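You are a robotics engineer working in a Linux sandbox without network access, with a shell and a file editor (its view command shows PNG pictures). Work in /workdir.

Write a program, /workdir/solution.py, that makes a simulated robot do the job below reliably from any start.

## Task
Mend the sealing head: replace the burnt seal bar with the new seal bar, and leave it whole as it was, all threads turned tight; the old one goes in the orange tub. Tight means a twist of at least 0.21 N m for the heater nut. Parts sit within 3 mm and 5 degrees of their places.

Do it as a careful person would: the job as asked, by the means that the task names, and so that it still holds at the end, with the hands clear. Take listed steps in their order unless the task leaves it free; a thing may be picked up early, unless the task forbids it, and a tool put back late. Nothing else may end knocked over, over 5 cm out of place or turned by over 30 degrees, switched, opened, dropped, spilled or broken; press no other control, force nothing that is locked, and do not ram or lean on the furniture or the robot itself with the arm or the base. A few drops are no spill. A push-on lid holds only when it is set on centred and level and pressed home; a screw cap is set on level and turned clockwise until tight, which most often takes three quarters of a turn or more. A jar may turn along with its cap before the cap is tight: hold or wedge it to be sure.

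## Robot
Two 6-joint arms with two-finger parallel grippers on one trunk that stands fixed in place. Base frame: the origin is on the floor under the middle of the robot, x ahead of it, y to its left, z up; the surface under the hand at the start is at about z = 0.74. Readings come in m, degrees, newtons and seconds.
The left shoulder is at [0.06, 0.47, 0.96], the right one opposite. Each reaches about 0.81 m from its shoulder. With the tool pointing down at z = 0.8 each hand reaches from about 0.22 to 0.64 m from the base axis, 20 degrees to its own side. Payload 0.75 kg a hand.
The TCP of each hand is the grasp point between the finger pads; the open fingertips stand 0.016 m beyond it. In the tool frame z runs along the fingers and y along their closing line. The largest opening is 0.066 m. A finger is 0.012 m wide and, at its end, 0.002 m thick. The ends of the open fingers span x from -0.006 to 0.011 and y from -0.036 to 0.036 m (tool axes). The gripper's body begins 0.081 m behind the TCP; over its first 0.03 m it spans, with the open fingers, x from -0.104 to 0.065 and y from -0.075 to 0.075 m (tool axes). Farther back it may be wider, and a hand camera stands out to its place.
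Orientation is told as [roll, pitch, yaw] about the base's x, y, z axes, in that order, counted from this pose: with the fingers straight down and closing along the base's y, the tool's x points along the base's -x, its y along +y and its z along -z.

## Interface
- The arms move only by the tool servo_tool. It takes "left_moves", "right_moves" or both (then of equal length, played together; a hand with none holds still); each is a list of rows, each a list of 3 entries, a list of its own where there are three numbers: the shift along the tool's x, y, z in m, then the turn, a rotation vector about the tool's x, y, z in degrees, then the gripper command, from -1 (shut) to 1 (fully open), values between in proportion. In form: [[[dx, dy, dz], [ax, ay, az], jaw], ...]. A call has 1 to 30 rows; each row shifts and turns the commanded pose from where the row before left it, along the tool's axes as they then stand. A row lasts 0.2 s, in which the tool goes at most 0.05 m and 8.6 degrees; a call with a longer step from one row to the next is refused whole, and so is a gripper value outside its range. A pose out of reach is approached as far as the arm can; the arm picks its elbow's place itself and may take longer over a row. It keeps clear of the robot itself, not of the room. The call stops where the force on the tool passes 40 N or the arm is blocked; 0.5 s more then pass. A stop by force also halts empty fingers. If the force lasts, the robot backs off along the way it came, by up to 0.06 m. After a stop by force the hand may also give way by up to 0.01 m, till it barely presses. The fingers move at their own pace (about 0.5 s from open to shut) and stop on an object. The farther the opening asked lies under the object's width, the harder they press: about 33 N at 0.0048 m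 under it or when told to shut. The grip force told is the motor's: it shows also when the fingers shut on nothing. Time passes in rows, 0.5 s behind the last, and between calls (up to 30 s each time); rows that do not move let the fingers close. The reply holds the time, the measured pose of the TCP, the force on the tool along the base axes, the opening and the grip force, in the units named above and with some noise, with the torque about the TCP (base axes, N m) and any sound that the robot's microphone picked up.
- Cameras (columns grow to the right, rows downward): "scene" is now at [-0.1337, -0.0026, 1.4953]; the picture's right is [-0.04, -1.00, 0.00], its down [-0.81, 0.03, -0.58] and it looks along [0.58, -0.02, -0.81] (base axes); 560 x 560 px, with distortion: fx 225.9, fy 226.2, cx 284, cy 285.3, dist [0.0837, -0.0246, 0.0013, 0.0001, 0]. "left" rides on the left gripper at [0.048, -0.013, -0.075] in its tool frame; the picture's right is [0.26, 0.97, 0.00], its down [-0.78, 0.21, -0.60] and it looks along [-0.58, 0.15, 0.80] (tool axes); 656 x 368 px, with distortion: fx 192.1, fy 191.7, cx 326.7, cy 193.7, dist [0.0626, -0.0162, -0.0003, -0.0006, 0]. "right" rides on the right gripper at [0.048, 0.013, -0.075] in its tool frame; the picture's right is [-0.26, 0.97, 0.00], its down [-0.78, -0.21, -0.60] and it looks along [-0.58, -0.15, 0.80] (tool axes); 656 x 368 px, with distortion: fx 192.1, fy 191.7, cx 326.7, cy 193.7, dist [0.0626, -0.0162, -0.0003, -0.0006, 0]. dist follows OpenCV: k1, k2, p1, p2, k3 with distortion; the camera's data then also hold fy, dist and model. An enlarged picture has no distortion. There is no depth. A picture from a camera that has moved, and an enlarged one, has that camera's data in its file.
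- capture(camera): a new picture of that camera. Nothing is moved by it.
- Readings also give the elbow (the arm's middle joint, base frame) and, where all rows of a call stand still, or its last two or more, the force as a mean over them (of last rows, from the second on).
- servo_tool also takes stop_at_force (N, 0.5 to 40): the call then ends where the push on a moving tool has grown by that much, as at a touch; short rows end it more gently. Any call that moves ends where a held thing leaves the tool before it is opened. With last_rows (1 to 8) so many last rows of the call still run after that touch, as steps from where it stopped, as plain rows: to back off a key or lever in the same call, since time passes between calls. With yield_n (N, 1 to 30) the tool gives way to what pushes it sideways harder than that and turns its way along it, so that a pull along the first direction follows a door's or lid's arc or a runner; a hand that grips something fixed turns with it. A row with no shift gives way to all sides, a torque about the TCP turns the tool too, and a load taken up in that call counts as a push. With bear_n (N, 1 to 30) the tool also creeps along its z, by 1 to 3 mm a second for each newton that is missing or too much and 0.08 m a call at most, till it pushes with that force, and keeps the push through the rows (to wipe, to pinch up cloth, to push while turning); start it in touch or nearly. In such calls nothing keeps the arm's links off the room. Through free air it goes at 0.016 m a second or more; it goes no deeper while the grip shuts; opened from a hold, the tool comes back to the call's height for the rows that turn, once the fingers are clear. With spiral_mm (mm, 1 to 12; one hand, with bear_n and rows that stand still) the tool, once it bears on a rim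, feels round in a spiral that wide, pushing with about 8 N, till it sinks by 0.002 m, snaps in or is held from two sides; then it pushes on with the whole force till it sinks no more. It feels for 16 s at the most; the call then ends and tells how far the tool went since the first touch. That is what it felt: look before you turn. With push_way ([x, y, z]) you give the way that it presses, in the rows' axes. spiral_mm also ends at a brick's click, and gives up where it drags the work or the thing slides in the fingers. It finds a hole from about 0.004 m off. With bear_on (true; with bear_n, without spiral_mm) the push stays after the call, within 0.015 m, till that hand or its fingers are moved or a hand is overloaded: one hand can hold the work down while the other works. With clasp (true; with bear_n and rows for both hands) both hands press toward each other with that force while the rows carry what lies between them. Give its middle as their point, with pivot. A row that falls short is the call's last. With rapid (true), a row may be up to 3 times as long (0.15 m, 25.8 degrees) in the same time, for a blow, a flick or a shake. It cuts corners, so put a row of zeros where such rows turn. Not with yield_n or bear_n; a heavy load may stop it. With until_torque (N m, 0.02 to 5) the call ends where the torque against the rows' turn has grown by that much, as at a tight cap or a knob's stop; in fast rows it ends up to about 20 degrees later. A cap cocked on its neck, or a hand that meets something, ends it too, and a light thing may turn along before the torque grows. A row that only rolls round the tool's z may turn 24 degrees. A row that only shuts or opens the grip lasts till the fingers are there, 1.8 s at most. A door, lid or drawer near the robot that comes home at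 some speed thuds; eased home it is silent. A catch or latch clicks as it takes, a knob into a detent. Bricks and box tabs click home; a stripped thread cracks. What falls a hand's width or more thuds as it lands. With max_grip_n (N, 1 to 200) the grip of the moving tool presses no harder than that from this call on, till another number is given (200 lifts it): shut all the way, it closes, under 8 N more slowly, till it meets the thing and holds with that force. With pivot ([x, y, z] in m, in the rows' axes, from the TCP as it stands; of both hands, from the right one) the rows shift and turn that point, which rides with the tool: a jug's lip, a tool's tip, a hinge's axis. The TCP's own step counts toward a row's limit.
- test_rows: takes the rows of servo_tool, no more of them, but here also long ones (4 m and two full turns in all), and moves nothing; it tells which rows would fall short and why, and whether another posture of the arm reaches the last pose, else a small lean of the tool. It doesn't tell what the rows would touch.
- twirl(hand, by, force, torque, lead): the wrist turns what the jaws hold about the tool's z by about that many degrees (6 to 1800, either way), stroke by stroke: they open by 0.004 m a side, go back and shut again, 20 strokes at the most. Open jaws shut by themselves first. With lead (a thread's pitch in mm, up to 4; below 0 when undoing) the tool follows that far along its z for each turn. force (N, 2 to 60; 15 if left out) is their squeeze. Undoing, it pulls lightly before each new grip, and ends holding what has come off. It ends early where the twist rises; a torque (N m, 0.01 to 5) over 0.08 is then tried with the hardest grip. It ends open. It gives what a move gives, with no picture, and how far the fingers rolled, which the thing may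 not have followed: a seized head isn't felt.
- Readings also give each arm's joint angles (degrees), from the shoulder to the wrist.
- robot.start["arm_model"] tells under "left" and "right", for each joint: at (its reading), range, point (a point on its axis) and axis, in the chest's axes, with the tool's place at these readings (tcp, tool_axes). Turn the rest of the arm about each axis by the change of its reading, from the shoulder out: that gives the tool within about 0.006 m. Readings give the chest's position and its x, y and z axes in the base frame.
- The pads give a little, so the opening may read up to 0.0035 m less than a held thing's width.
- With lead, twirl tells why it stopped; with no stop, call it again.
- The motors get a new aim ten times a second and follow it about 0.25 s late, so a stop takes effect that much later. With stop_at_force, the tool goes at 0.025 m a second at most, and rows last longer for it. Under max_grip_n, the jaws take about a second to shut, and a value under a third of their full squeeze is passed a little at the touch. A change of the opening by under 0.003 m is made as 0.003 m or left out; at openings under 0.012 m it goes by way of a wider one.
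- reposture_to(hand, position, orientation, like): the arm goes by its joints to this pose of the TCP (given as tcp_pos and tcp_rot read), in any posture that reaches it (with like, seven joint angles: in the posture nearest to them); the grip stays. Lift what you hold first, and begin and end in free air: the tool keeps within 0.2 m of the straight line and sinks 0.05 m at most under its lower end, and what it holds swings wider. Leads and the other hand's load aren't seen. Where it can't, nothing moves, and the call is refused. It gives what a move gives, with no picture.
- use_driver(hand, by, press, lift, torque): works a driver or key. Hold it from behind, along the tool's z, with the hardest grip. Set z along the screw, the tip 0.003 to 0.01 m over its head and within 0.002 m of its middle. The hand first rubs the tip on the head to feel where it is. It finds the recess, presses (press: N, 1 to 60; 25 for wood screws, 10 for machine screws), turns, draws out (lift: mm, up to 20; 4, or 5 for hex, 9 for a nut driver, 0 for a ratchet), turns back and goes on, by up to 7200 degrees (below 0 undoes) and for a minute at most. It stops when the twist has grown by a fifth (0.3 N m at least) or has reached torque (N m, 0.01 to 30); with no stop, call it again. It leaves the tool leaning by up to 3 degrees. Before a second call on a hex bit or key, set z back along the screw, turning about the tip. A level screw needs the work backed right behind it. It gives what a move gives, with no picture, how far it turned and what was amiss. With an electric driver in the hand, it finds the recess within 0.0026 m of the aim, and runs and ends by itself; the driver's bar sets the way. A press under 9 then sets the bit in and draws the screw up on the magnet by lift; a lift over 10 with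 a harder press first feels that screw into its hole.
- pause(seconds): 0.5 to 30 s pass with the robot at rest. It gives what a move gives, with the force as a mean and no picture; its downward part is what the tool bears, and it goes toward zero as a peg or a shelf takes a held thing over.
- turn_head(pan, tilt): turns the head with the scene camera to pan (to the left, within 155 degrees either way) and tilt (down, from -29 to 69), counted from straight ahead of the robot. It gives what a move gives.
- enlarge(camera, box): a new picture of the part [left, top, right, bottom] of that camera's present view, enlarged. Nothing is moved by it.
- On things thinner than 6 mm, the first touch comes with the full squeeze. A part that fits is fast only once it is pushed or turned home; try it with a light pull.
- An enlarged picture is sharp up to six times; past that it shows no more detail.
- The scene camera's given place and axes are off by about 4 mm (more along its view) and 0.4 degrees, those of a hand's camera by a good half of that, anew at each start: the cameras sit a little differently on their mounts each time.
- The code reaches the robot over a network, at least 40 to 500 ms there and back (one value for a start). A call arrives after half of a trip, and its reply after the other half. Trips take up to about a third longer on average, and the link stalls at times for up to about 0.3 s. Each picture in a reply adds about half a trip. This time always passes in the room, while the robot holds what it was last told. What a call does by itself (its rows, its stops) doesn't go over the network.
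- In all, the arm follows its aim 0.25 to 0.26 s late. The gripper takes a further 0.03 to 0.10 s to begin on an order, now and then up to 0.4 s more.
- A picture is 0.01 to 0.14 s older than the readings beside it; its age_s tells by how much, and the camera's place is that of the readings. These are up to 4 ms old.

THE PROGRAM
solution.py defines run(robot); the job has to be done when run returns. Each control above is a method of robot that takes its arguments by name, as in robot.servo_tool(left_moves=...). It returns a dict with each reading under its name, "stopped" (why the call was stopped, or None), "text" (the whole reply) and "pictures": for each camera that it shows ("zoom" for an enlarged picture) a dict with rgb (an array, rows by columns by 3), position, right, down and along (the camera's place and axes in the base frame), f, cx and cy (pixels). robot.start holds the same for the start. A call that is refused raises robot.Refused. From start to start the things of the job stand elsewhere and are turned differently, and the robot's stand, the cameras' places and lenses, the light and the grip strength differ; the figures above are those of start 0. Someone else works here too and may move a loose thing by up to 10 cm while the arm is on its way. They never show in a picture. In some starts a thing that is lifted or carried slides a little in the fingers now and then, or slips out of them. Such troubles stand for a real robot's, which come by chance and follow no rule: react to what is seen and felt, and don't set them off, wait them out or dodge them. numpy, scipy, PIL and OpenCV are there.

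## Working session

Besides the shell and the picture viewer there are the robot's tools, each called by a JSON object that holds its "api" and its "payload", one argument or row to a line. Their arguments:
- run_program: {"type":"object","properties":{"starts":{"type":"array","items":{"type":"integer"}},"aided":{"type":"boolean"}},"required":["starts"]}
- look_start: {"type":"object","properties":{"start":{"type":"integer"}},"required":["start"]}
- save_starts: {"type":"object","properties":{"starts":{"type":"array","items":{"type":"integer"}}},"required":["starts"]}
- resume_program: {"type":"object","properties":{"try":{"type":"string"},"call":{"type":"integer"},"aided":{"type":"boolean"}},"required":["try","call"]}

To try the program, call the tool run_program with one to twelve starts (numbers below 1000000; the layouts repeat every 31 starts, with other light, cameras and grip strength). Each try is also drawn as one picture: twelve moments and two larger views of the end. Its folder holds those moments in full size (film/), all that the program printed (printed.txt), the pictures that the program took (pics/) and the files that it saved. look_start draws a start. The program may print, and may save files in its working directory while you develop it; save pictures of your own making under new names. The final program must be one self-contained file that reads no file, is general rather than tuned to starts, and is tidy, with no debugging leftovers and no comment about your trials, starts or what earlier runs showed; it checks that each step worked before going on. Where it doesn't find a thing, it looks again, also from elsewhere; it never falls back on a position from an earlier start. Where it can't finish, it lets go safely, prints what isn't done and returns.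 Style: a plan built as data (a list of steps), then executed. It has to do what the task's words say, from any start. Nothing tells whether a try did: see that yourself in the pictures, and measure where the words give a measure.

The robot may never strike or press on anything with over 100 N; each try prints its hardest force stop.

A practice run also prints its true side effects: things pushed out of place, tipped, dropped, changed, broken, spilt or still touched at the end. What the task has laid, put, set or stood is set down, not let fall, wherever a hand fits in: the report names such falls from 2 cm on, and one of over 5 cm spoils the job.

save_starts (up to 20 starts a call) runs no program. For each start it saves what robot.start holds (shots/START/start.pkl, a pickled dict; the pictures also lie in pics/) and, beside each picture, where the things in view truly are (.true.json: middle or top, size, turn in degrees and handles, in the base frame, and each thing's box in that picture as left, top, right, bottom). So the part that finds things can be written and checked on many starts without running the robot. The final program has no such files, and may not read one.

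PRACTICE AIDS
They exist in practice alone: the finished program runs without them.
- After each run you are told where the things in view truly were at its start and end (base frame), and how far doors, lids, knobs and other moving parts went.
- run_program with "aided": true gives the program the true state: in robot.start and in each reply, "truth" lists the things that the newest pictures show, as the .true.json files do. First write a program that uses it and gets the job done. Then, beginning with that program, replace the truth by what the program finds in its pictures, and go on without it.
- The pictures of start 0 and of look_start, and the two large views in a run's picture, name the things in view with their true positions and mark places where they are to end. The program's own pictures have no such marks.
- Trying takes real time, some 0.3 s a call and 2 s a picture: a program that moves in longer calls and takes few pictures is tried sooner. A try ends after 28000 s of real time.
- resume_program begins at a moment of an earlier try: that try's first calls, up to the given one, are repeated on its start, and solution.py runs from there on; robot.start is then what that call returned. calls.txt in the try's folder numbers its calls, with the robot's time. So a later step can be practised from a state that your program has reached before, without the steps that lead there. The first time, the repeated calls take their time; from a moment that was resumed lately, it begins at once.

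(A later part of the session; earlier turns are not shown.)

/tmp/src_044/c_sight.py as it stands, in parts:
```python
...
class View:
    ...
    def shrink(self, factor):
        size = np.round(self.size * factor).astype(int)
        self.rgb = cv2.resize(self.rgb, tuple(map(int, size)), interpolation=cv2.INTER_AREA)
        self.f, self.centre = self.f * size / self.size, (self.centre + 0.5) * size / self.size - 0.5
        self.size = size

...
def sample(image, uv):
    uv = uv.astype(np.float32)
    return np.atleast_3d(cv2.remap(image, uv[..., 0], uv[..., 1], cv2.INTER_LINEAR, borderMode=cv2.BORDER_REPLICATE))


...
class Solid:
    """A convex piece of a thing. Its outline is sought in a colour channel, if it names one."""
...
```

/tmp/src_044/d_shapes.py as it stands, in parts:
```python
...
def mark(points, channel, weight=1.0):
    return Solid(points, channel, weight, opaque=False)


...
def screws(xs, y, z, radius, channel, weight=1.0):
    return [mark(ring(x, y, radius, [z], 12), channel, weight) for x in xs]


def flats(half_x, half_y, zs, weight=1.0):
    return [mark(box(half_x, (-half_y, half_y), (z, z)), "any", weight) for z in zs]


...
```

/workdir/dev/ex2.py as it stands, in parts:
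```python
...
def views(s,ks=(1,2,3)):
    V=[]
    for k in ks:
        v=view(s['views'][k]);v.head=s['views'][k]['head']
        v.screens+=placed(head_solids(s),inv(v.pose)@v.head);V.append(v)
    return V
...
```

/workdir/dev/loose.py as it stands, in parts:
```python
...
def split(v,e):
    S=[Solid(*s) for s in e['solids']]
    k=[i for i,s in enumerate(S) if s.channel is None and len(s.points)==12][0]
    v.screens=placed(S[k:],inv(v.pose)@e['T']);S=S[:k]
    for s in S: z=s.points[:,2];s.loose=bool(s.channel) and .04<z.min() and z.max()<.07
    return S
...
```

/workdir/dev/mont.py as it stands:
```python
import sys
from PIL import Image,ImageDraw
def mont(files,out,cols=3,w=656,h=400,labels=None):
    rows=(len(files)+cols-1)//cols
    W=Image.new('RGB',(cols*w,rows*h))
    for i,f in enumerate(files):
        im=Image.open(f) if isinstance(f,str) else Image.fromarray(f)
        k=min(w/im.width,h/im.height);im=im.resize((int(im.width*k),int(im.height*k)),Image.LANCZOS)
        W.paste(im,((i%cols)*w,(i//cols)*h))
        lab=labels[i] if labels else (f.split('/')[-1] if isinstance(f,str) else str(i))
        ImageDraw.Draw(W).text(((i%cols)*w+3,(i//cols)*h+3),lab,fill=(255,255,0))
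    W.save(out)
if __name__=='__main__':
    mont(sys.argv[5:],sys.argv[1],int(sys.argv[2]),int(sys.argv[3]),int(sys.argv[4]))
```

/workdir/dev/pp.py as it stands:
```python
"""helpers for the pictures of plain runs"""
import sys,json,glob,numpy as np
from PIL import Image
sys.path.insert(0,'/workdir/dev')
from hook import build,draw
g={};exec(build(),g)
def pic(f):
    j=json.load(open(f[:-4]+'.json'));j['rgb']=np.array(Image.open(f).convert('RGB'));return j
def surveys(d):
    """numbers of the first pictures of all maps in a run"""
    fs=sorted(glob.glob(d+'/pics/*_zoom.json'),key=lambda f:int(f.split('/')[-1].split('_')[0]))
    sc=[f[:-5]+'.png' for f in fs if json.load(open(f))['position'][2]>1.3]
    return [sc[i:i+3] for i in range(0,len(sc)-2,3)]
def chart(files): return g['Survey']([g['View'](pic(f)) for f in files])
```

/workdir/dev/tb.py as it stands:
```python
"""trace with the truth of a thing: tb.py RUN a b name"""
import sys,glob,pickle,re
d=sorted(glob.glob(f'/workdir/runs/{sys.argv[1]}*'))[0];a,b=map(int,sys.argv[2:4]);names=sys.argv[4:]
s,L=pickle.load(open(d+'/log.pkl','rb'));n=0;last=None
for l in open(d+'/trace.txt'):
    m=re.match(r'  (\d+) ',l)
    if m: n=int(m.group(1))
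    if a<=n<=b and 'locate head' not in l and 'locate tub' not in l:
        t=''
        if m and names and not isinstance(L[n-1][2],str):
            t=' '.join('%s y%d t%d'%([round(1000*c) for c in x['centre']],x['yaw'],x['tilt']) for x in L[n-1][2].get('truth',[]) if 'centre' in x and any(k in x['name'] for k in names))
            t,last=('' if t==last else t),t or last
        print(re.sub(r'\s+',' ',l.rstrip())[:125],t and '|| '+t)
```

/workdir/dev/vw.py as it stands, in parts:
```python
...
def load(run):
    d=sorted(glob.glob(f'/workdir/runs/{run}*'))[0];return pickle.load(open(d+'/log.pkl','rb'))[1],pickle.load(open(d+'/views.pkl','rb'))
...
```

View /workdir/dev/a.png

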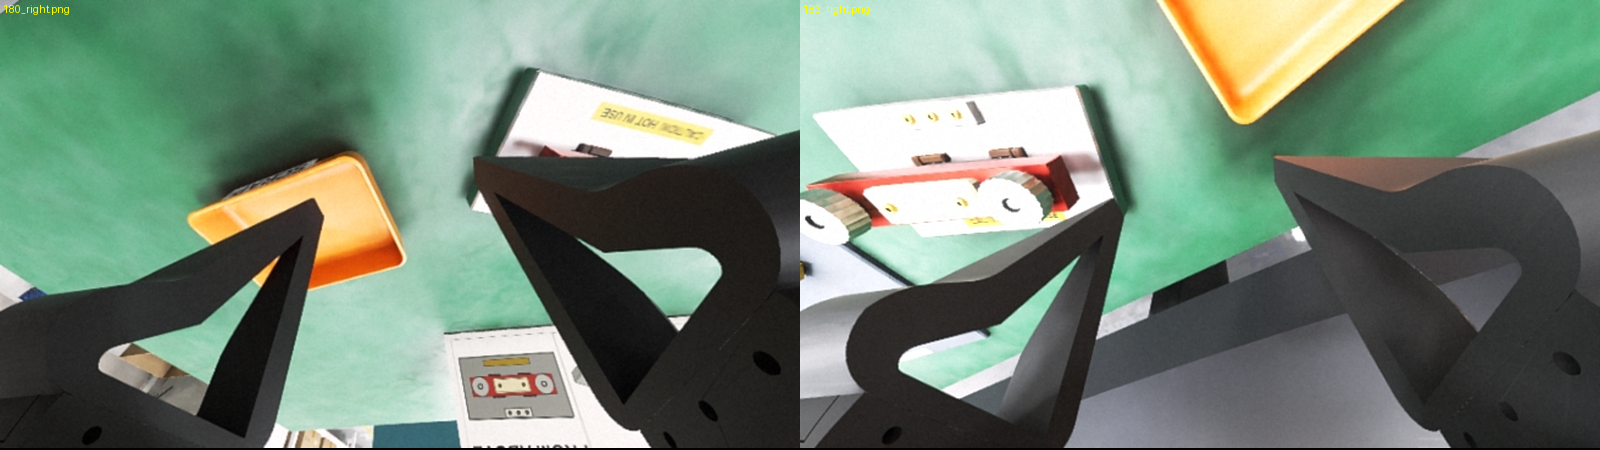

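```bash
cd /workdir/dev && python3 - <<'E'
import pickle,glob,collections
K=collections.Counter()
for d in sorted(glob.glob('/workdir/runs/04[0-4]*')):
    try: start,L=pickle.load(open(d+'/log.pkl','rb'))
    except Exception: continue
    out=[]
    for i,(n,k,r) in enumerate(L):
        if isinstance(r,str): out.append((i+1,'REF '+r[:60]));continue
        for key,v in r.items():
            K[key]+=1
            if 'reach' in key: out.append((i+1,str(v)[-75:]))
    if out: print(d[14:],len(out),out[:4])
print(K)
E
```

```text
040_start20 2 [(166, "w 3: the arm would meet the robot's body; short by 0.028 m and 0.0 degrees)"), (174, "w 6: the arm would meet the robot's body; short by 0.004 m and 0.0 degrees)")]
044_start113 15 [(241, "w 4: the arm would meet the robot's body; short by 0.005 m and 0.0 degrees)"), (361, "ow 7: the arm would meet the robot's body; short by 0.01 m and 1.0 degrees)"), (362, "w 2: the arm would meet the robot's body; short by 0.028 m and 1.0 degrees)"), (363, "ow 1: the arm would meet the robot's body; short by 0.01 m and 0.0 degrees)")]
Counter({'stopped': 22533, 'text': 22533, 'truth': 22533, 'pictures': 22533, 'time_s': 15460, 'left_tcp_pos': 15460, 'left_tcp_rot': 15460, 'left_contact_force': 15460, 'left_wrist_torque': 15460, 'left_grip_width': 15460, 'left_grasp_force': 15460, 'left_joint angles': 15460, 'left_elbow': 15460, 'right_tcp_pos': 15460, 'right_tcp_rot': 15460, 'right_contact_force': 15460, 'right_wrist_torque': 15460, 'right_grip_width': 15460, 'right_grasp_force': 15460, 'right_joint angles': 15460, 'right_elbow': 15460, 'chest position': 15460, 'chest axes': 15460, 'head pan, tilt': 15460, "left joints allow a turn about the tool's z of": 7817, "right joints allow a turn about the tool's z of": 7398, 'stops so far': 1889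, 'left_mean force': 1287, 'right_mean force': 1287, '3.44 times; it has an f, cx and cy of its own': 328, '3.41 times; it has an f, cx and cy of its own': 325, '3.47 times; it has an f, cx and cy of its own': 311, '3.38 times; it has an f, cx and cy of its own': 175, '3.51 times; it has an f, cx and cy of its own': 137, '1.45 times; it has an f, cx and cy of its own': 129, '1.49 times; it has an f, cx and cy of its own': 119, '1.48 times; it has an f, cx and cy of its own': 115, '1.50 times; it has an f, cx and cy of its own': 102, '3.50 times; it has an f, cx and cy of its own': 101, '1.44 times; it has an f, cx and cy of its own': 90, '1.47 times; it has an f, cx and cy of its own': 88, '3.57 times; it has an f, cx and cy of its own': 88, '1.46 times; it has an f, cx and cy of its own': 86, '3.48 times; it has an f, cx and cy of its own': 80, '1.51 times; it has an f, cx and cy of its own': 78, '1.58 times; it has an f, cx and cy of its own': 76, '3.54 times; it has an f, cx and cy of its own': 76, '2.73 times; it has an f, cx and cy of its own': 72, '3.80 times; it has an f, cx and cy of its own': 71, '3.35 times; it has an f, cx and cy of its own': 69, '1.52 times; it has an f, cx and cy of its own': 69, '1.61 times; it has an f, cx and cy of its own': 68, '1.60 times; it has an f, cx and cy of its own': 67, '1.56 times; it has an f, cx and cy of its own': 66, '3.59 times; it has an f, cx and cy of its own': 65, '1.67 times; it has an f, cx and cy of its own': 65, '3.70 times; it has an f, cx and cy of its own': 65, '3.37 times; it has an f, cx and cy of its own': 64, '1.54 times; it has an f, cx and cy of its own': 62, '1.55 times; it has an f, cx and cy of its own': 61, '1.57 times; it has an f, cx and cy of its own': 57, '3.18 times; it has an f, cx and cy of its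 own': 56, '1.63 times; it has an f, cx and cy of its own': 51, '1.43 times; it has an f, cx and cy of its own': 50, '3.42 times; it has an f, cx and cy of its own': 50, '1.62 times; it has an f, cx and cy of its own': 49, '1.59 times; it has an f, cx and cy of its own': 49, '3.58 times; it has an f, cx and cy of its own': 47, '3.33 times; it has an f, cx and cy of its own': 47, '1.53 times; it has an f, cx and cy of its own': 46, '3.23 times; it has an f, cx and cy of its own': 44, '1.74 times; it has an f, cx and cy of its own': 44, '1.65 times; it has an f, cx and cy of its own': 43, '1.33 times; it has an f, cx and cy of its own': 43, '3.39 times; it has an f, cx and cy of its own': 42, '3.31 times; it has an f, cx and cy of its own': 42, '1.35 times; it has an f, cx and cy of its own': 41, '1.34 times; it has an f, cx and cy of its own': 41, '3.07 times; it has an f, cx and cy of its own': 40, '3.43 times; it has an f, cx and cy of its own': 40, '1.75 times; it has an f, cx and cy of its own': 40, '1.42 times; it has an f, cx and cy of its own': 39, '3.67 times; it has an f, cx and cy of its own': 39, '1.64 times; it has an f, cx and cy of its own': 39, '1.36 times; it has an f, cx and cy of its own': 38, '3.53 times; it has an f, cx and cy of its own': 37, '3.15 times; it has an f, cx and cy of its own': 37, '4.25 times; it has an f, cx and cy of its own': 36, '1.66 times; it has an f, cx and cy of its own': 35, '3.76 times; it has an f, cx and cy of its own': 34, '4.12 times; it has an f, cx and cy of its own': 34, '3.78 times; it has an f, cx and cy of its own': 34, '3.87 times; it has an f, cx and cy of its own': 33, '3.92 times; it has an f, cx and cy of its own': 33, '2.70 times; it has an f, cx and cy of its own': 32, '3.03 times; it has an f, cx and cy of its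 own': 32, '3.25 times; it has an f, cx and cy of its own': 31, '3.26 times; it has an f, cx and cy of its own': 31, '3.36 times; it has an f, cx and cy of its own': 31, '3.21 times; it has an f, cx and cy of its own': 30, '1.69 times; it has an f, cx and cy of its own': 30, '1.73 times; it has an f, cx and cy of its own': 29, '1.76 times; it has an f, cx and cy of its own': 29, '3.56 times; it has an f, cx and cy of its own': 29, '1.70 times; it has an f, cx and cy of its own': 29, '1.41 times; it has an f, cx and cy of its own': 28, '3.88 times; it has an f, cx and cy of its own': 28, '3.63 times; it has an f, cx and cy of its own': 28, '1.72 times; it has an f, cx and cy of its own': 26, '1.32 times; it has an f, cx and cy of its own': 26, '3.45 times; it has an f, cx and cy of its own': 26, '2.24 times; it has an f, cx and cy of its own': 26, '2.72 times; it has an f, cx and cy of its own': 25, '1.68 times; it has an f, cx and cy of its own': 25, '1.71 times; it has an f, cx and cy of its own': 25, '2.37 times; it has an f, cx and cy of its own': 24, '4.00 times; it has an f, cx and cy of its own': 24, '3.30 times; it has an f, cx and cy of its own': 24, '2.25 times; it has an f, cx and cy of its own': 23, '2.74 times; it has an f, cx and cy of its own': 22, '2.66 times; it has an f, cx and cy of its own': 22, '2.22 times; it has an f, cx and cy of its own': 22, '1.19 times; it has an f, cx and cy of its own': 22, '2.71 times; it has an f, cx and cy of its own': 21, '3.12 times; it has an f, cx and cy of its own': 21, '3.08 times; it has an f, cx and cy of its own': 20, '2.05 times; it has an f, cx and cy of its own': 20, '3.73 times; it has an f, cx and cy of its own': 20, '2.68 times; it has an f, cx and cy of its own': 20, '2.67 times; it has an f, cx and cy of its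 own': 20, '1.37 times; it has an f, cx and cy of its own': 20, '3.01 times; it has an f, cx and cy of its own': 20, '2.69 times; it has an f, cx and cy of its own': 19, '1.78 times; it has an f, cx and cy of its own': 19, '1.38 times; it has an f, cx and cy of its own': 19, '2.21 times; it has an f, cx and cy of its own': 19, '3.00 times; it has an f, cx and cy of its own': 19, '3.20 times; it has an f, cx and cy of its own': 18, '2.19 times; it has an f, cx and cy of its own': 18, '1.18 times; it has an f, cx and cy of its own': 18, '1.31 times; it has an f, cx and cy of its own': 18, '2.85 times; it has an f, cx and cy of its own': 17, '2.86 times; it has an f, cx and cy of its own': 17, '2.06 times; it has an f, cx and cy of its own': 17, '3.14 times; it has an f, cx and cy of its own': 16, '3.05 times; it has an f, cx and cy of its own': 16, '1.89 times; it has an f, cx and cy of its own': 16, '2.20 times; it has an f, cx and cy of its own': 16, '1.77 times; it has an f, cx and cy of its own': 16, '3.60 times; it has an f, cx and cy of its own': 16, '3.16 times; it has an f, cx and cy of its own': 15, '3.85 times; it has an f, cx and cy of its own': 15, '3.10 times; it has an f, cx and cy of its own': 15, '1.21 times; it has an f, cx and cy of its own': 15, '1.39 times; it has an f, cx and cy of its own': 15, '2.26 times; it has an f, cx and cy of its own': 15, '4.11 times; it has an f, cx and cy of its own': 15, 'right hand out of reach, approached as far as the arm can': 15, '3.62 times; it has an f, cx and cy of its own': 14, '2.91 times; it has an f, cx and cy of its own': 14, '2.83 times; it has an f, cx and cy of its own': 14, '2.36 times; it has an f, cx and cy of its own': 14, '2.17 times; it has an f, cx and cy of its own': 14, '2.56 times; it has an f, cx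 and cy of its own': 14, '3.77 times; it has an f, cx and cy of its own': 14, '3.99 times; it has an f, cx and cy of its own': 14, '1.20 times; it has an f, cx and cy of its own': 13, '2.81 times; it has an f, cx and cy of its own': 13, '1.87 times; it has an f, cx and cy of its own': 13, '3.11 times; it has an f, cx and cy of its own': 13, '3.22 times; it has an f, cx and cy of its own': 12, '2.02 times; it has an f, cx and cy of its own': 12, '1.79 times; it has an f, cx and cy of its own': 12, '3.28 times; it has an f, cx and cy of its own': 12, '3.89 times; it has an f, cx and cy of its own': 12, '3.79 times; it has an f, cx and cy of its own': 12, '2.80 times; it has an f, cx and cy of its own': 11, '2.04 times; it has an f, cx and cy of its own': 11, '1.91 times; it has an f, cx and cy of its own': 11, '2.88 times; it has an f, cx and cy of its own': 11, '2.75 times; it has an f, cx and cy of its own': 10, '1.23 times; it has an f, cx and cy of its own': 10, '3.32 times; it has an f, cx and cy of its own': 10, '2.09 times; it has an f, cx and cy of its own': 10, '1.80 times; it has an f, cx and cy of its own': 10, '2.35 times; it has an f, cx and cy of its own': 10, '2.54 times; it has an f, cx and cy of its own': 10, '1.40 times; it has an f, cx and cy of its own': 10, '3.19 times; it has an f, cx and cy of its own': 9, '3.40 times; it has an f, cx and cy of its own': 9, '2.94 times; it has an f, cx and cy of its own': 9, '3.17 times; it has an f, cx and cy of its own': 9, '2.79 times; it has an f, cx and cy of its own': 9, '2.39 times; it has an f, cx and cy of its own': 9, '2.28 times; it has an f, cx and cy of its own': 9, '2.23 times; it has an f, cx and cy of its own': 9, '1.30 times; it has an f, cx and cy of its own': 9, '4.20 times; it has an f, cx and cy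 of its own': 9, '3.64 times; it has an f, cx and cy of its own': 9, '2.82 times; it has an f, cx and cy of its own': 8, '3.34 times; it has an f, cx and cy of its own': 8, '1.22 times; it has an f, cx and cy of its own': 8, '2.10 times; it has an f, cx and cy of its own': 8, '2.87 times; it has an f, cx and cy of its own': 8, '1.86 times; it has an f, cx and cy of its own': 8, '1.88 times; it has an f, cx and cy of its own': 8, '2.01 times; it has an f, cx and cy of its own': 8, '2.18 times; it has an f, cx and cy of its own': 8, '4.29 times; it has an f, cx and cy of its own': 8, '1.26 times; it has an f, cx and cy of its own': 8, '1.29 times; it has an f, cx and cy of its own': 8, 'the left tool went since the first touch': 8, '3.52 times; it has an f, cx and cy of its own': 7, '2.40 times; it has an f, cx and cy of its own': 7, '2.31 times; it has an f, cx and cy of its own': 7, '2.07 times; it has an f, cx and cy of its own': 7, '1.85 times; it has an f, cx and cy of its own': 7, '2.84 times; it has an f, cx and cy of its own': 7, '2.63 times; it has an f, cx and cy of its own': 7, '2.27 times; it has an f, cx and cy of its own': 7, '1.84 times; it has an f, cx and cy of its own': 7, '2.90 times; it has an f, cx and cy of its own': 7, '2.08 times; it has an f, cx and cy of its own': 7, 'stopped in row 2 (right hand)': 7, '1.17 times; it has an f, cx and cy of its own': 7, '1.27 times; it has an f, cx and cy of its own': 7, '2.77 times; it has an f, cx and cy of its own': 6, '1.81 times; it has an f, cx and cy of its own': 6, '2.34 times; it has an f, cx and cy of its own': 6, '2.42 times; it has an f, cx and cy of its own': 6, '2.33 times; it has an f, cx and cy of its own': 6, 'stopped in row 6 (left hand)': 6, 'stopped in row 2 (left hand)': 6, '1.24 times; it has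 an f, cx and cy of its own': 6, 'the right tool went since the first touch': 6, '3.74 times; it has an f, cx and cy of its own': 6, '2.52 times; it has an f, cx and cy of its own': 6, '4.24 times; it has an f, cx and cy of its own': 6, '2.92 times; it has an f, cx and cy of its own': 5, 'heard': 5, '2.58 times; it has an f, cx and cy of its own': 5, '2.16 times; it has an f, cx and cy of its own': 5, '2.65 times; it has an f, cx and cy of its own': 5, '2.03 times; it has an f, cx and cy of its own': 5, '1.92 times; it has an f, cx and cy of its own': 5, '1.99 times; it has an f, cx and cy of its own': 5, '1.90 times; it has an f, cx and cy of its own': 5, '2.55 times; it has an f, cx and cy of its own': 5, '1.25 times; it has an f, cx and cy of its own': 5, '2.93 times; it has an f, cx and cy of its own': 5, '2.89 times; it has an f, cx and cy of its own': 4, '2.00 times; it has an f, cx and cy of its own': 4, '2.12 times; it has an f, cx and cy of its own': 4, '1.83 times; it has an f, cx and cy of its own': 4, '2.32 times; it has an f, cx and cy of its own': 4, '2.41 times; it has an f, cx and cy of its own': 4, '2.95 times; it has an f, cx and cy of its own': 4, '2.76 times; it has an f, cx and cy of its own': 4, '2.78 times; it has an f, cx and cy of its own': 4, '2.64 times; it has an f, cx and cy of its own': 4, '1.16 times; it has an f, cx and cy of its own': 4, '2.38 times; it has an f, cx and cy of its own': 3, '1.82 times; it has an f, cx and cy of its own': 3, '2.29 times; it has an f, cx and cy of its own': 3, 'stopped in row 1 (right hand)': 3, '4.28 times; it has an f, cx and cy of its own': 3, '2.57 times; it has an f, cx and cy of its own': 3, '4.16 times; it has an f, cx and cy of its own': 3, '2.11 times; it has an f, cx and cy of its own': 3, '2.59 times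; it has an f, cx and cy of its own': 3, '1.28 times; it has an f, cx and cy of its own': 3, '3.13 times; it has an f, cx and cy of its own': 3, '2.51 times; it has an f, cx and cy of its own': 3, 'stopped in row 9 (left hand)': 2, '1.97 times; it has an f, cx and cy of its own': 2, 'left hand out of reach, approached as far as the arm can': 2, '2.60 times; it has an f, cx and cy of its own': 2, '2.13 times; it has an f, cx and cy of its own': 2, 'stopped in row 5 (right hand)': 2, 'stopped in row 1 (left hand)': 2, '1.96 times; it has an f, cx and cy of its own': 2, '2.48 times; it has an f, cx and cy of its own': 2, '2.14 times; it has an f, cx and cy of its own': 2, '4.34 times; it has an f, cx and cy of its own': 2, 'stopped in row 11 (left hand)': 2, '3.86 times; it has an f, cx and cy of its own': 2, '3.71 times; it has an f, cx and cy of its own': 2, '4.33 times; it has an f, cx and cy of its own': 2, '2.53 times; it has an f, cx and cy of its own': 2, '2.50 times; it has an f, cx and cy of its own': 2, '2.46 times; it has an f, cx and cy of its own': 2, '4.30 times; it has an f, cx and cy of its own': 2, '3.82 times; it has an f, cx and cy of its own': 2, '4.19 times; it has an f, cx and cy of its own': 2, '2.61 times; it has an f, cx and cy of its own': 2, '3.09 times; it has an f, cx and cy of its own': 1, '3.24 times; it has an f, cx and cy of its own': 1, 'stopped in row 11 (right hand)': 1, '2.45 times; it has an f, cx and cy of its own': 1, '2.44 times; it has an f, cx and cy of its own': 1, 'stopped in row 10 (right hand)': 1, '2.47 times; it has an f, cx and cy of its own': 1, 'stopped in row 7 (left hand)': 1, 'stopped in row 5 (left hand)': 1, '1.95 times; it has an f, cx and cy of its own': 1, 'stopped in row 10 (left hand)': 1, '2.43 times; it has an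 f, cx and cy of its own': 1, 'stopped in row 6 (right hand)': 1, '3.27 times; it has an f, cx and cy of its own': 1, 'stopped in row 30 (right hand)': 1, '2.15 times; it has an f, cx and cy of its own': 1, '2.49 times; it has an f, cx and cy of its own': 1, '3.91 times; it has an f, cx and cy of its own': 1, '4.15 times; it has an f, cx and cy of its own': 1, '3.68 times; it has an f, cx and cy of its own': 1, '3.06 times; it has an f, cx and cy of its own': 1, '3.72 times; it has an f, cx and cy of its own': 1, '3.66 times; it has an f, cx and cy of its own': 1, 'stopped in row 14 (right hand)': 1, '4.44 times; it has an f, cx and cy of its own': 1, '4.39 times; it has an f, cx and cy of its own': 1, '5.16 times; it has an f, cx and cy of its own': 1, '4.03 times; it has an f, cx and cy of its own': 1, '4.21 times; it has an f, cx and cy of its own': 1, '3.75 times; it has an f, cx and cy of its own': 1, '3.84 times; it has an f, cx and cy of its own': 1, '3.46 times; it has an f, cx and cy of its own': 1, 'stopped in row 29 (left hand)': 1, '1.98 times; it has an f, cx and cy of its own': 1, '1.94 times; it has an f, cx and cy of its own': 1, '4.48 times; it has an f, cx and cy of its own': 1, 'stopped in row 7 (right hand)': 1, 'stopped in row 15 (right hand)': 1, '4.23 times; it has an f, cx and cy of its own': 1, 'stopped in row 13 (left hand)': 1, '3.61 times; it has an f, cx and cy of its own': 1})
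```

```bash
cd /workdir/dev && python3 tb.py 044_start118 262 440 block | grep -vE ' mv | st |anchor' | cut -c1-200 | head -70; python3 tb.py 044_start114 245 385 block | grep -E 'block' | cut -c1-200 | head -40;  python3 tb.py 044_start120 236 250 nut
```

```text
 266 see head 0.64 [0.3 0.5 0.5] [-0. -0.1 -0.2] 
 268 see head 0.70 [-0.2 -0.5 0.2] [-0.1 -0.1 0. ] 
 277 r mv! [346. 2. 798.] e [-0.9 -1.3 -5.6 -0.5 0.2 0.2] F [ 2. 1. -7.] w 0.0235 
 280 load 0.55 [ 1.4 0.9 -0.9] [-0. -0.6 -0.1] 
 held [ 1.2 0.9 23.6] tilt 0.9 
 283 see tub 0.83 [-8.4 1.9 -4.7] [0.7 0.2 0.1] 
 285 load 0.67 [-0.5 -0.3 1.5] [ 0. -2.1 -0. ] 
 held [-0.2 0.6 25.2] tilt 3.0 
 286 r mv! [ 461. -275. 768.] e [ 0.4 1.9 4.3 0.5 -0.1 0. ] F [-7. -4. 8.] w 0.0235 
 289 see burnt bar 0.71 [-1.2 0.8 -1.1] [-0.7 0.9 0.1] 
lay in the new bar 
 [step 9 call 289 t 463.4] 
 294 locate new bar [(0.49, [343, 189]), (0.28, [340, 192])] [353. 188. 744.] 
 296 see new bar 0.75 [ 2.8 -9.7 8. ] [ 0.2 -0.1 7.7] 
 298 see new bar 0.77 [ 0.6 -0.2 -1.7] [-0.5 -1.1 -0.3] 
 305 load 0.69 [-0.9 -1. 0.3] [ 0. 1.2 -0. ] 
 held [-2.8 -1. 23.2] tilt 11.3 
 307 load 0.77 [-1.3 -0.1 0.4] [ 0. 1.8 -0. ] 
 held [-3.3 -1.1 23.6] tilt 9.5 
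 308 l mv! [471. 346. 773.] e [-0.3 1.6 5.7 0.2 0.5 -0. ] F [-2. 1. 23.] w 0.0237 
 311 see new bar 0.76 [-1.1 -1. 3.4] [0.4 2.4 0.2] 
 316 locate new bar [(1.18, [473, 362]), (0.25, [483, 352])] [468. 345. 752.] 
 318 see new bar 0.74 [ 1.1 0.3 -0.5] [ 0.1 -2.2 -0.2] 
 320 see new bar 0.85 [-0.6 -0.4 -0.4] [-0.6 0.1 -0.1] 
 325 load 0.78 [-0.4 -1.1 -0.6] [ 0. -0.6 -0.1] 
 held [-0.3 -1.1 23.6] tilt 0.4 
 328 see head 0.77 [ 9.1 5.8 -0.5] [ 0.1 -0.4 -0.2] 
 330 see head 0.75 [-0.5 -0.8 0.3] [ 0. -0. 0.1] 
 332 load 0.85 [-0.9 -0.1 0.4] [ 0. -0.2 -0. ] 
 held [-1.3 -1.3 24. ] tilt 0.6 
 333 see head 0.79 [0.4 0.8 1.2] [ 0. 0.2 -0.1] 
 335 l mv! [355. -2. 786.] e [ 0.3 0.1 0.1 0.1 -0. 0.1] F [ 1. -2. 6.] w 0.0235 
 336 load 0.73 [0.2 0.1 0.4] [ 0. -0.4 -0. ] 
 held [-1.2 -1.1 24.4] tilt 1.0 
 337 see head 0.75 [-0.2 -0.2 -0.2] [-0.1 0.2 -0. ] 
 338 wiggle [355.2 -1.9 786.1] F [-5. 7. 4.] 
 339 load 0.66 [-0.1 -0.1 -0.4] [ 0. -0.2 0. ] 
 held [-1.3 -1.3 23.9] tilt 1.2 
 340 see head 0.73 [ 0. -0.2 0.3] [-0. 0.1 0. ] 
 343 see head 0.71 [ 0.2 0.1 -0.4] [ 0.1 -0.1 -0. ] 
 344 seat new bar rise 0.0 0.83 [-0.1 0.3 -0. ] [-0.6 -0.7 -0.3] 
set the heater block back 
 [step 10 call 344 t 543.6] 
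 349 locate heater block [(1.09, [355, -336]), (1.06, [355, -336])] [ 352. -340. 738.] 
 351 see heater block 0.39 [-0.1 1.2 -0.1] [0.2 0.4 0.1] 
 trouble: the heater block is not where it was 
 363 examine heater block [ 352. -340. 751.] support 192 at [ 354. -340. 752.] roll -1 yaw 90 50s || true [([356, -340, 753], 
 363 locate heater block [(1.04, [355, -336]), (1.03, [355, -336]), (0.25, [397, -561])] [ 354. -340. 739.] 
 365 see heater block 0.42 [-0.4 0.9 -0.7] [ 0.3 -1. 0.5] 
 trouble: the heater block is not where it was 
 377 examine heater block [ 354. -340. 752.] support 200 at [ 354. -341. 752.] roll 0 yaw 89 48s || true [([356, -340, 753],  
 377 locate heater block [(1.05, [355, -335]), (1.04, [355, -336])] [ 354. -341. 739.] 
 379 see heater block 0.46 [ 0.4 1.1 -1.3] [-0.5 0. 0.6] 
 381 see heater block 0.44 [ 0.4 0.2 -0.6] [-0.3 0.4 -0. ] 
 trouble: the heater block is not where it was 
 393 examine heater block [ 353. -340. 751.] support 181 at [ 354. -340. 751.] roll -1 yaw 90 60s || true [([356, -340, 753], 
 393 locate heater block [(1.06, [355, -336]), (1.05, [355, -336])] [ 354. -340. 738.] 
 395 see heater block 0.43 [-0.3 1.5 0. ] [ 1.2 -0.5 1. ] 
 trouble: the heater block is not where it was 
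 407 examine heater block [ 354. -340. 751.] support 197 at [ 354. -341. 752.] roll -0 yaw 89 40s || true [([356, -340, 753], 
 407 locate heater block [(1.05, [355, -335]), (1.02, [355, -336])] [ 354. -341. 739.] 
 409 see heater block 0.42 [ 0.1 0.6 -0.7] [-1.8 -0.2 -0.2] 
 trouble: the heater block is not where it was 
 421 examine heater block [ 354. -341. 752.] support 194 at [ 353. -340. 752.] roll -1 yaw 90 51s || true [([356, -340, 753], 
 421 locate heater block [(1.05, [355, -336]), (1.04, [355, -335])] [ 353. -340. 739.] 
 423 see heater block 0.45 [ 0.1 -0.9 -0.8] [-1.8 -0.4 -0.4] 
 trouble: the heater block is not where it was 
 435 examine heater block [ 353. -340. 752.] support 197 at [ 354. -341. 752.] roll 3 yaw 90 39s || true [([356, -340, 753],  
 435 locate heater block [(1.05, [355, -336]), (1.03, [355, -336])] [ 354. -341. 739.] 
 437 see heater block 0.51 [ 0.8 1.8 -0.2] [1. 0.5 0.2] 
 255 see heater block 0.44 [ 5.1 -0.6 4.3] [-0.5 0.9 0.1] 
 trouble: the heater block is not where it was 
 267 examine heater block [ 265. -213. 752.] support 167 at [ 265. -214. 752.] roll -2 yaw 90 113s || true [([265, -220, 753] 
 267 locate heater block [(0.95, [264, -213]), (0.94, [264, -213]), (0.38, [304, 10])] [ 265. -214. 739.] 
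set the heater block back 
 355 locate heater block [(0.98, [265, -212]), (0.98, [265, -212])] [ 265. -214. 739.] 
 357 see heater block 0.41 [ 1. -0.5 0.2] [-1.1 0.4 -0.3] 
 trouble: the heater block is not where it was 
 369 examine heater block [ 265. -214. 752.] support 169 at [ 263. -213. 750.] roll -1 yaw 90 62s || true [([265, -220, 753], 
 369 locate heater block [(0.99, [264, -213]), (0.98, [265, -213])] [ 263. -213. 737.] 
 371 see heater block 0.42 [-0.8 -3. 2.3] [-1.3 0.4 -0.2] 
 trouble: the heater block is not where it was 
 383 examine heater block [ 263. -213. 750.] support 171 at [ 266. -214. 752.] roll -2 yaw 90 36s || true [([265, -220, 753], 
 383 locate heater block [(0.98, [265, -212]), (0.95, [265, -213])] [ 266. -214. 739.] 
 385 see heater block 0.45 [0.7 0.1 1. ] [-0.3 0.6 -0.5] 
 236 r st [415. -41. 825.] e [-0.4 -0.3 -1.8 -0.2 -0.1 -0.1] F [3. 2. 3.] w 0.0383 || [409, 185, 749] y-8 t0 [410, -42, 816] y-53 t0
 238 r mv! [415. -41. 839.] e [-1.2 0. -1.3 -0.1 0. 0.1] F [-1. -1. -5.] w 0.028 || [409, 185, 749] y-8 t0 [408, -43, 831] y-53 t0
 239 r mv [415. -42. 846.] e [-0.5 -0.7 -1. -0. -0. -0. ] F [-1. -3. -6.] w 0.028 || [409, 185, 749] y-8 t0 [408, -44, 838] y-53 t0
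 240 load 0.74 [-0.7 0.5 -0.4] [ 0. -0.6 -0. ] 
 held [-1.1 0.5 17.8] tilt 0.8 
 241 r mv [ 404. -197. 776.] e [ 0.9 0.2 -2.6 0.1 0.2 0.1] F [ 7. 6. -4.] w 0.028 || [409, 185, 749] y-8 t0 [393, -199, 768] y-134 t1
 242 load 0.85 [ 0.6 0.5 -0.7] [0. 0.1 0. ] || [409, 185, 749] y-8 t0 [393, -200, 768] y-134 t1
 held [-0.5 1. 17.1] tilt 0.7 
 243 r mv! [ 404. -198. 757.] e [ 0.2 -1.1 3.5 -0.2 0.2 -0.1] F [-4. -3. 17.] w 0.028 || [409, 185, 749] y-8 t0 [393, -201, 749] y-134 t0
 stop 244 stopped in row 1 (right hand): the force on the tool passed its limit at 40 N (the readings are from after the stop 
 245 r mv [ 410. -194. 808.] e [ 4.4 4.2 16.5 1.1 -1.1 -0.2] F [-2. -0. -5.] w 0.0376 || [409, 185, 749] y-8 t0 [393, -200, 749] y-134 t0
 246 see right nut 0.75 [-0.1 -0.8 0.6] [0.1 0.5 0.1] 
lift off the heater block 
 [step 7 call 246 t 350.2] 
 247 r mv [ 412. -194. 887.] e [ 2.5 1.4 17.4 1.1 -1.6 -0.3] F [-1. -0. -4.] w 0.0376 
 248 anchor right True 
 249 r mv [ 279. -440. 954.] e [-0.9 0.4 4.4 -0.2 -0.5 -0.1] F [6. 2. 1.] w 0.0376 
```

```bash
cd /workdir/dev && R=../runs; python3 mont.py a.png 2 800 450 $R/044_start118/v351.jpg $R/044_start118/v381.jpg $R/044_start114/v357.jpg $R/044_start114/v255.jpg; grep -h "see heater block" $R/04[24]*/trace.txt | awk '{print $5}' | sort -n | tr '\n' ' '
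```

```text
0.39 0.41 0.42 0.42 0.42 0.43 0.44 0.44 0.45 0.45 0.46 0.46 0.46 0.48 0.48 0.48 0.48 0.50 0.50 0.51 0.51 0.52 0.52 0.52 0.53 0.53 0.53 0.54 0.54 0.54 0.55 0.55 0.56 0.56 0.56 0.57 0.57 0.58 0.58 0.58 0.60 0.60 0.60 0.60 0.61 0.61 0.61 0.61 0.61 0.61 0.62 0.62 0.63 0.63 0.63 0.63 0.63 0.64 0.64 0.64 0.64 0.65 0.65 0.65 0.65 0.65 0.65 0.66 0.66 0.66 0.66 0.66 0.67 0.67 0.67 0.69 0.69 0.71 0.71 
```

View /workdir/dev/a.png

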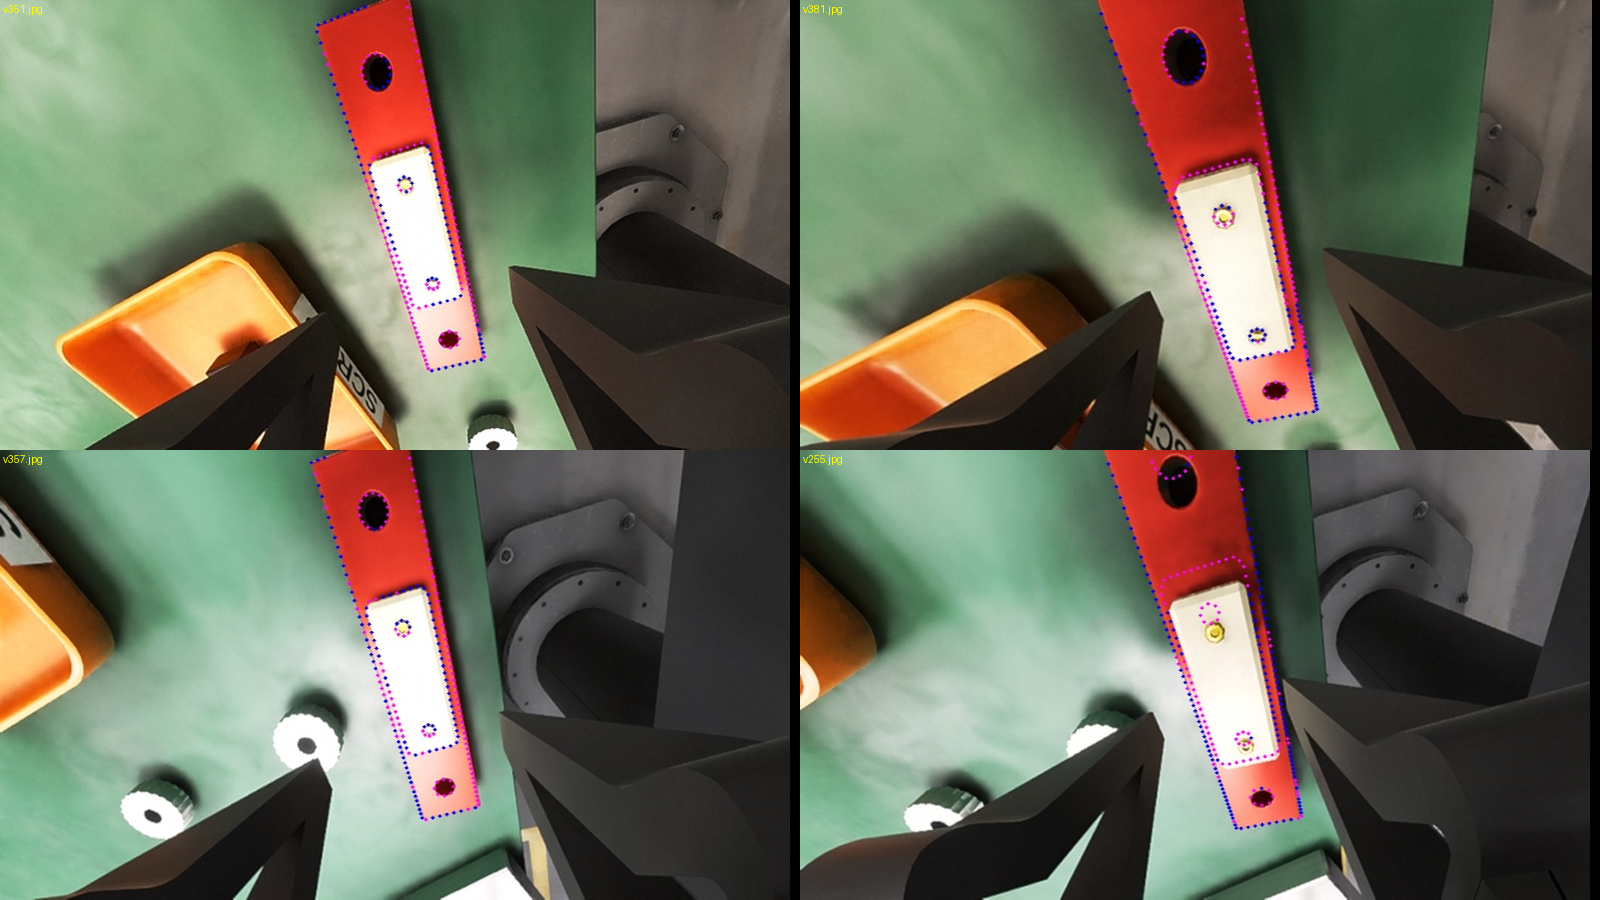

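```bash
cd /workdir/dev && cat > blk1.py <<'E'
from pp import *
import cv2,pickle,os
from mont import mont
globals().update({k:g[k] for k in 'mark ring box Solid screws flats STUD_X DEG BLOCK WHOLE_BLOCK'.split()})
if not os.path.exists('blk.pkl'):
    D=[]
    for d in sorted(glob.glob('/workdir/runs/04[24]*')):
        try: V=pickle.load(open(d+'/views.pkl','rb'));start,L=pickle.load(open(d+'/log.pkl','rb'))
        except Exception: continue
        for n,v in V.items():
            if v['tag'] not in('see heater block','see new bar','see burnt bar','see left nut','see right nut'): continue
            r=L[n-1][2];D.append(dict(v,run=d[14:],n=n,pic=r['pictures']['zoom'],truth=r['truth']))
    pickle.dump(D,open('blk.pkl','wb'))
D=[v for v in pickle.load(open('blk.pkl','rb')) if 'block' in v['tag']]
def view_of(v):
    view=g['View'](v['pic']);view.shrink(v['size'][0]/view.size[0]);view.pose=v['cam'];view.screens=[Solid(p) for p in v['screens']];return view
plate=lambda c,w=.5:Solid(box(0.0305,(-0.0114,0.0114),(0.018,0.0265),0.002),c,w)
M={'old':BLOCK,'whole':WHOLE_BLOCK,
 'a':[BLOCK[0],plate('any'),*BLOCK[2:4],*screws((-STUD_X,STUD_X),0,0.0184,0.0048,'any')],
 'b':[Solid(BLOCK[0].points,'red',.5),*flats(.07,.0147,[.0184],.5),plate('any'),*BLOCK[2:4],*screws((-STUD_X,STUD_X),0,0.0184,0.0048,'any')],
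 'c':[Solid(BLOCK[0].points),mark(box(.07,(-.0147,.0147),(.0184,.0184)),'any'),plate('any'),*BLOCK[2:4],*screws((-STUD_X,STUD_X),0,0.0184,0.0048,'any')],
}
if __name__=='__main__':
  for name,m in M.items():
    R=[]
    for v in D:
        tr=[t for t in v['truth'] if t['name']=='heater block']
        if not tr or tr[0]['tilt']>10: continue
        view=view_of(v);T,s=g['search'](view,v['T'],m,[0.02,0.02,0.01,6*DEG,6*DEG,15*DEG],.17,np.array([-10,0,10])*DEG)
        far=g['search'](view,v['T']@g['level'](0,.06,0,.5),m,[0.02,0.02,0.01,6*DEG,6*DEG,15*DEG],.17,np.array([-10,0,10])*DEG)[1]
        d=g['inv'](v['R'])@T;R.append([s,far,*(d[:3,3]*1000),g['tilt_of'](T)/DEG])
    R=np.array(R);print(name,len(R),'score',np.percentile(R[:,0],[0,5,25,50]),'false',np.percentile(R[:,1],[50,90,100]),'d',np.median(R[:,2:5],0),np.abs(R[:,2:5]).max(0),'tilt',np.percentile(R[:,5],[50,90,100]),flush=True)
E
time python3 blk1.py
```

```text
old 74 score [0.37 0.41 0.53 0.59] false [0.07 0.11 0.24] d [ 0. -0. -0.] [1.35 2.08 1.82] tilt [1.07 1.9  2.5 ]
whole 74 score [0.45 0.49 0.56 0.61] false [0.08 0.14 0.23] d [-0.01  0.01 -0.45] [4.97 1.63 4.28] tilt [1.02 1.8  2.33]
a 74 score [0.47 0.54 0.62 0.69] false [0.08 0.17 0.27] d [ 0.    0.01 -0.16] [4.93 1.99 3.93] tilt [1.16 1.86 3.62]
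b 74 score [0.49 0.54 0.62 0.67] false [0.08 0.15 0.23] d [-0.01  0.04 -0.15] [4.92 1.49 3.93] tilt [0.93 1.65 2.17]
c 74 score [0.55 0.57 0.63 0.68] false [0.09 0.17 0.24] d [ 0.    0.07 -0.16] [4.94 1.48 3.95] tilt [0.96 1.56 2.2 ]
real	1m38.223s
user	1m38.489s
sys	0m2.678s
```

```bash
cd /workdir/dev && cat > blk2.py <<'E'
from blk1 import *
import random,collections
random.seed(1);D=[]
for d in sorted(glob.glob('/workdir/runs/04[24]*')):
    try: V=pickle.load(open(d+'/views.pkl','rb'));start,L=pickle.load(open(d+'/log.pkl','rb'))
    except Exception: continue
    E=collections.defaultdict(list)
    for n,v in V.items():
        k=[i for i,s in enumerate(v['solids']) if s[1]=='red' and s[2]==1.0 and len(s[0])==8]
        if k and v['tag'].split()[0] in('load','seat') or k and v['tag']=='see head':
            if 'pictures' in L[n-1][2] and 'zoom' in L[n-1][2]['pictures']: E[v['tag'][:8]].append(dict(v,run=d[14:],n=n,k=k[0],pic=L[n-1][2]['pictures']['zoom']))
    for t,l in E.items(): D+=random.sample(l,min(len(l),6 if 'head' in t else 3))
def model(v,name):
    S=[Solid(p,c,w,o) for p,c,w,o in v['solids']];k=v['k']
    if name!='old':
        S[k+1].channel=S[k+4].channel=S[k+5].channel='any'
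    B=S[k:k+6]
    if name=='b':
        S[k].weight=.5;B.append(mark(S[k].points[1::2],'any',.5));S.append(B[-1])
    for s in B: s.loose=True
    return S
base={}
for name in('old','a','b'):
    R=collections.defaultdict(list)
    for i,v in enumerate(D):
        t=v['tag'][:8]
        sl={'see head':[0.02,0.02,0.006,2*DEG,2*DEG,10*DEG]+g['PLAY'],'load':[0.006,0.002,0.006,.4*DEG,8*DEG,.4*DEG]}.get(t,[0.002,0.002,0.003]+[4*DEG]*3)
        T,s=g['search'](view_of(v),v['T'],model(v,name),sl,.17 if t=='see head' else .08,g['SMALL_TWISTS'] if t=='see head' else (0,))
        base.setdefault(i,T);d=g['inv'](base[i])@T;R[t].append([s,*(d[:3,3]*1000),*(g['rotvec'](d)/DEG)])
    for t,r in R.items():
        r=np.array(r);print(name,t,len(r),'score',np.percentile(r[:,0],[0,5,25,50]),'median',np.median(r[:,1:],0),'max',np.abs(r[:,1:]).max(0),flush=True)
E
time python3 blk2.py
```

```text
old see head 132 score [0.46 0.59 0.66 0.7 ] median [0. 0. 0. 0. 0. 0.] max [0. 0. 0. 0. 0. 0.]
old load 62 score [0.58 0.63 0.66 0.68] median [0. 0. 0. 0. 0. 0.] max [0. 0. 0. 0. 0. 0.]
old seat hea 57 score [0.57 0.59 0.65 0.68] median [0. 0. 0. 0. 0. 0.] max [0. 0. 0. 0. 0. 0.]
a see head 132 score [0.47 0.6  0.65 0.7 ] median [-0.01 -0.01 -0.03  0.    0.01  0.  ] max [1.2  0.41 1.52 0.55 1.05 0.45]
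a load 62 score [0.37 0.62 0.67 0.71] median [ 0.01 -0.   -0.11 -0.    0.14  0.01] max [2.72 0.25 0.87 0.03 0.99 0.19]
a seat hea 57 score [0.58 0.59 0.65 0.68] median [-0.   -0.01 -0.04 -0.14  0.02 -0.  ] max [0.34 0.16 0.48 0.56 0.62 0.2 ]
b see head 132 score [0.46 0.59 0.66 0.7 ] median [ 0.   -0.   -0.03  0.    0.    0.  ] max [0.52 1.79 0.72 1.35 0.88 0.47]
b load 62 score [0.39 0.62 0.69 0.71] median [-0.    0.   -0.13 -0.    0.16  0.  ] max [0.88 0.22 0.79 0.05 2.03 0.13]
b seat hea 57 score [0.54 0.57 0.62 0.68] median [ 0.01 -0.01 -0.05  0.07  0.   -0.  ] max [0.3  0.27 0.53 1.03 0.57 0.3 ]
real	3m15.512s
user	3m12.665s
sys	0m3.199s
```

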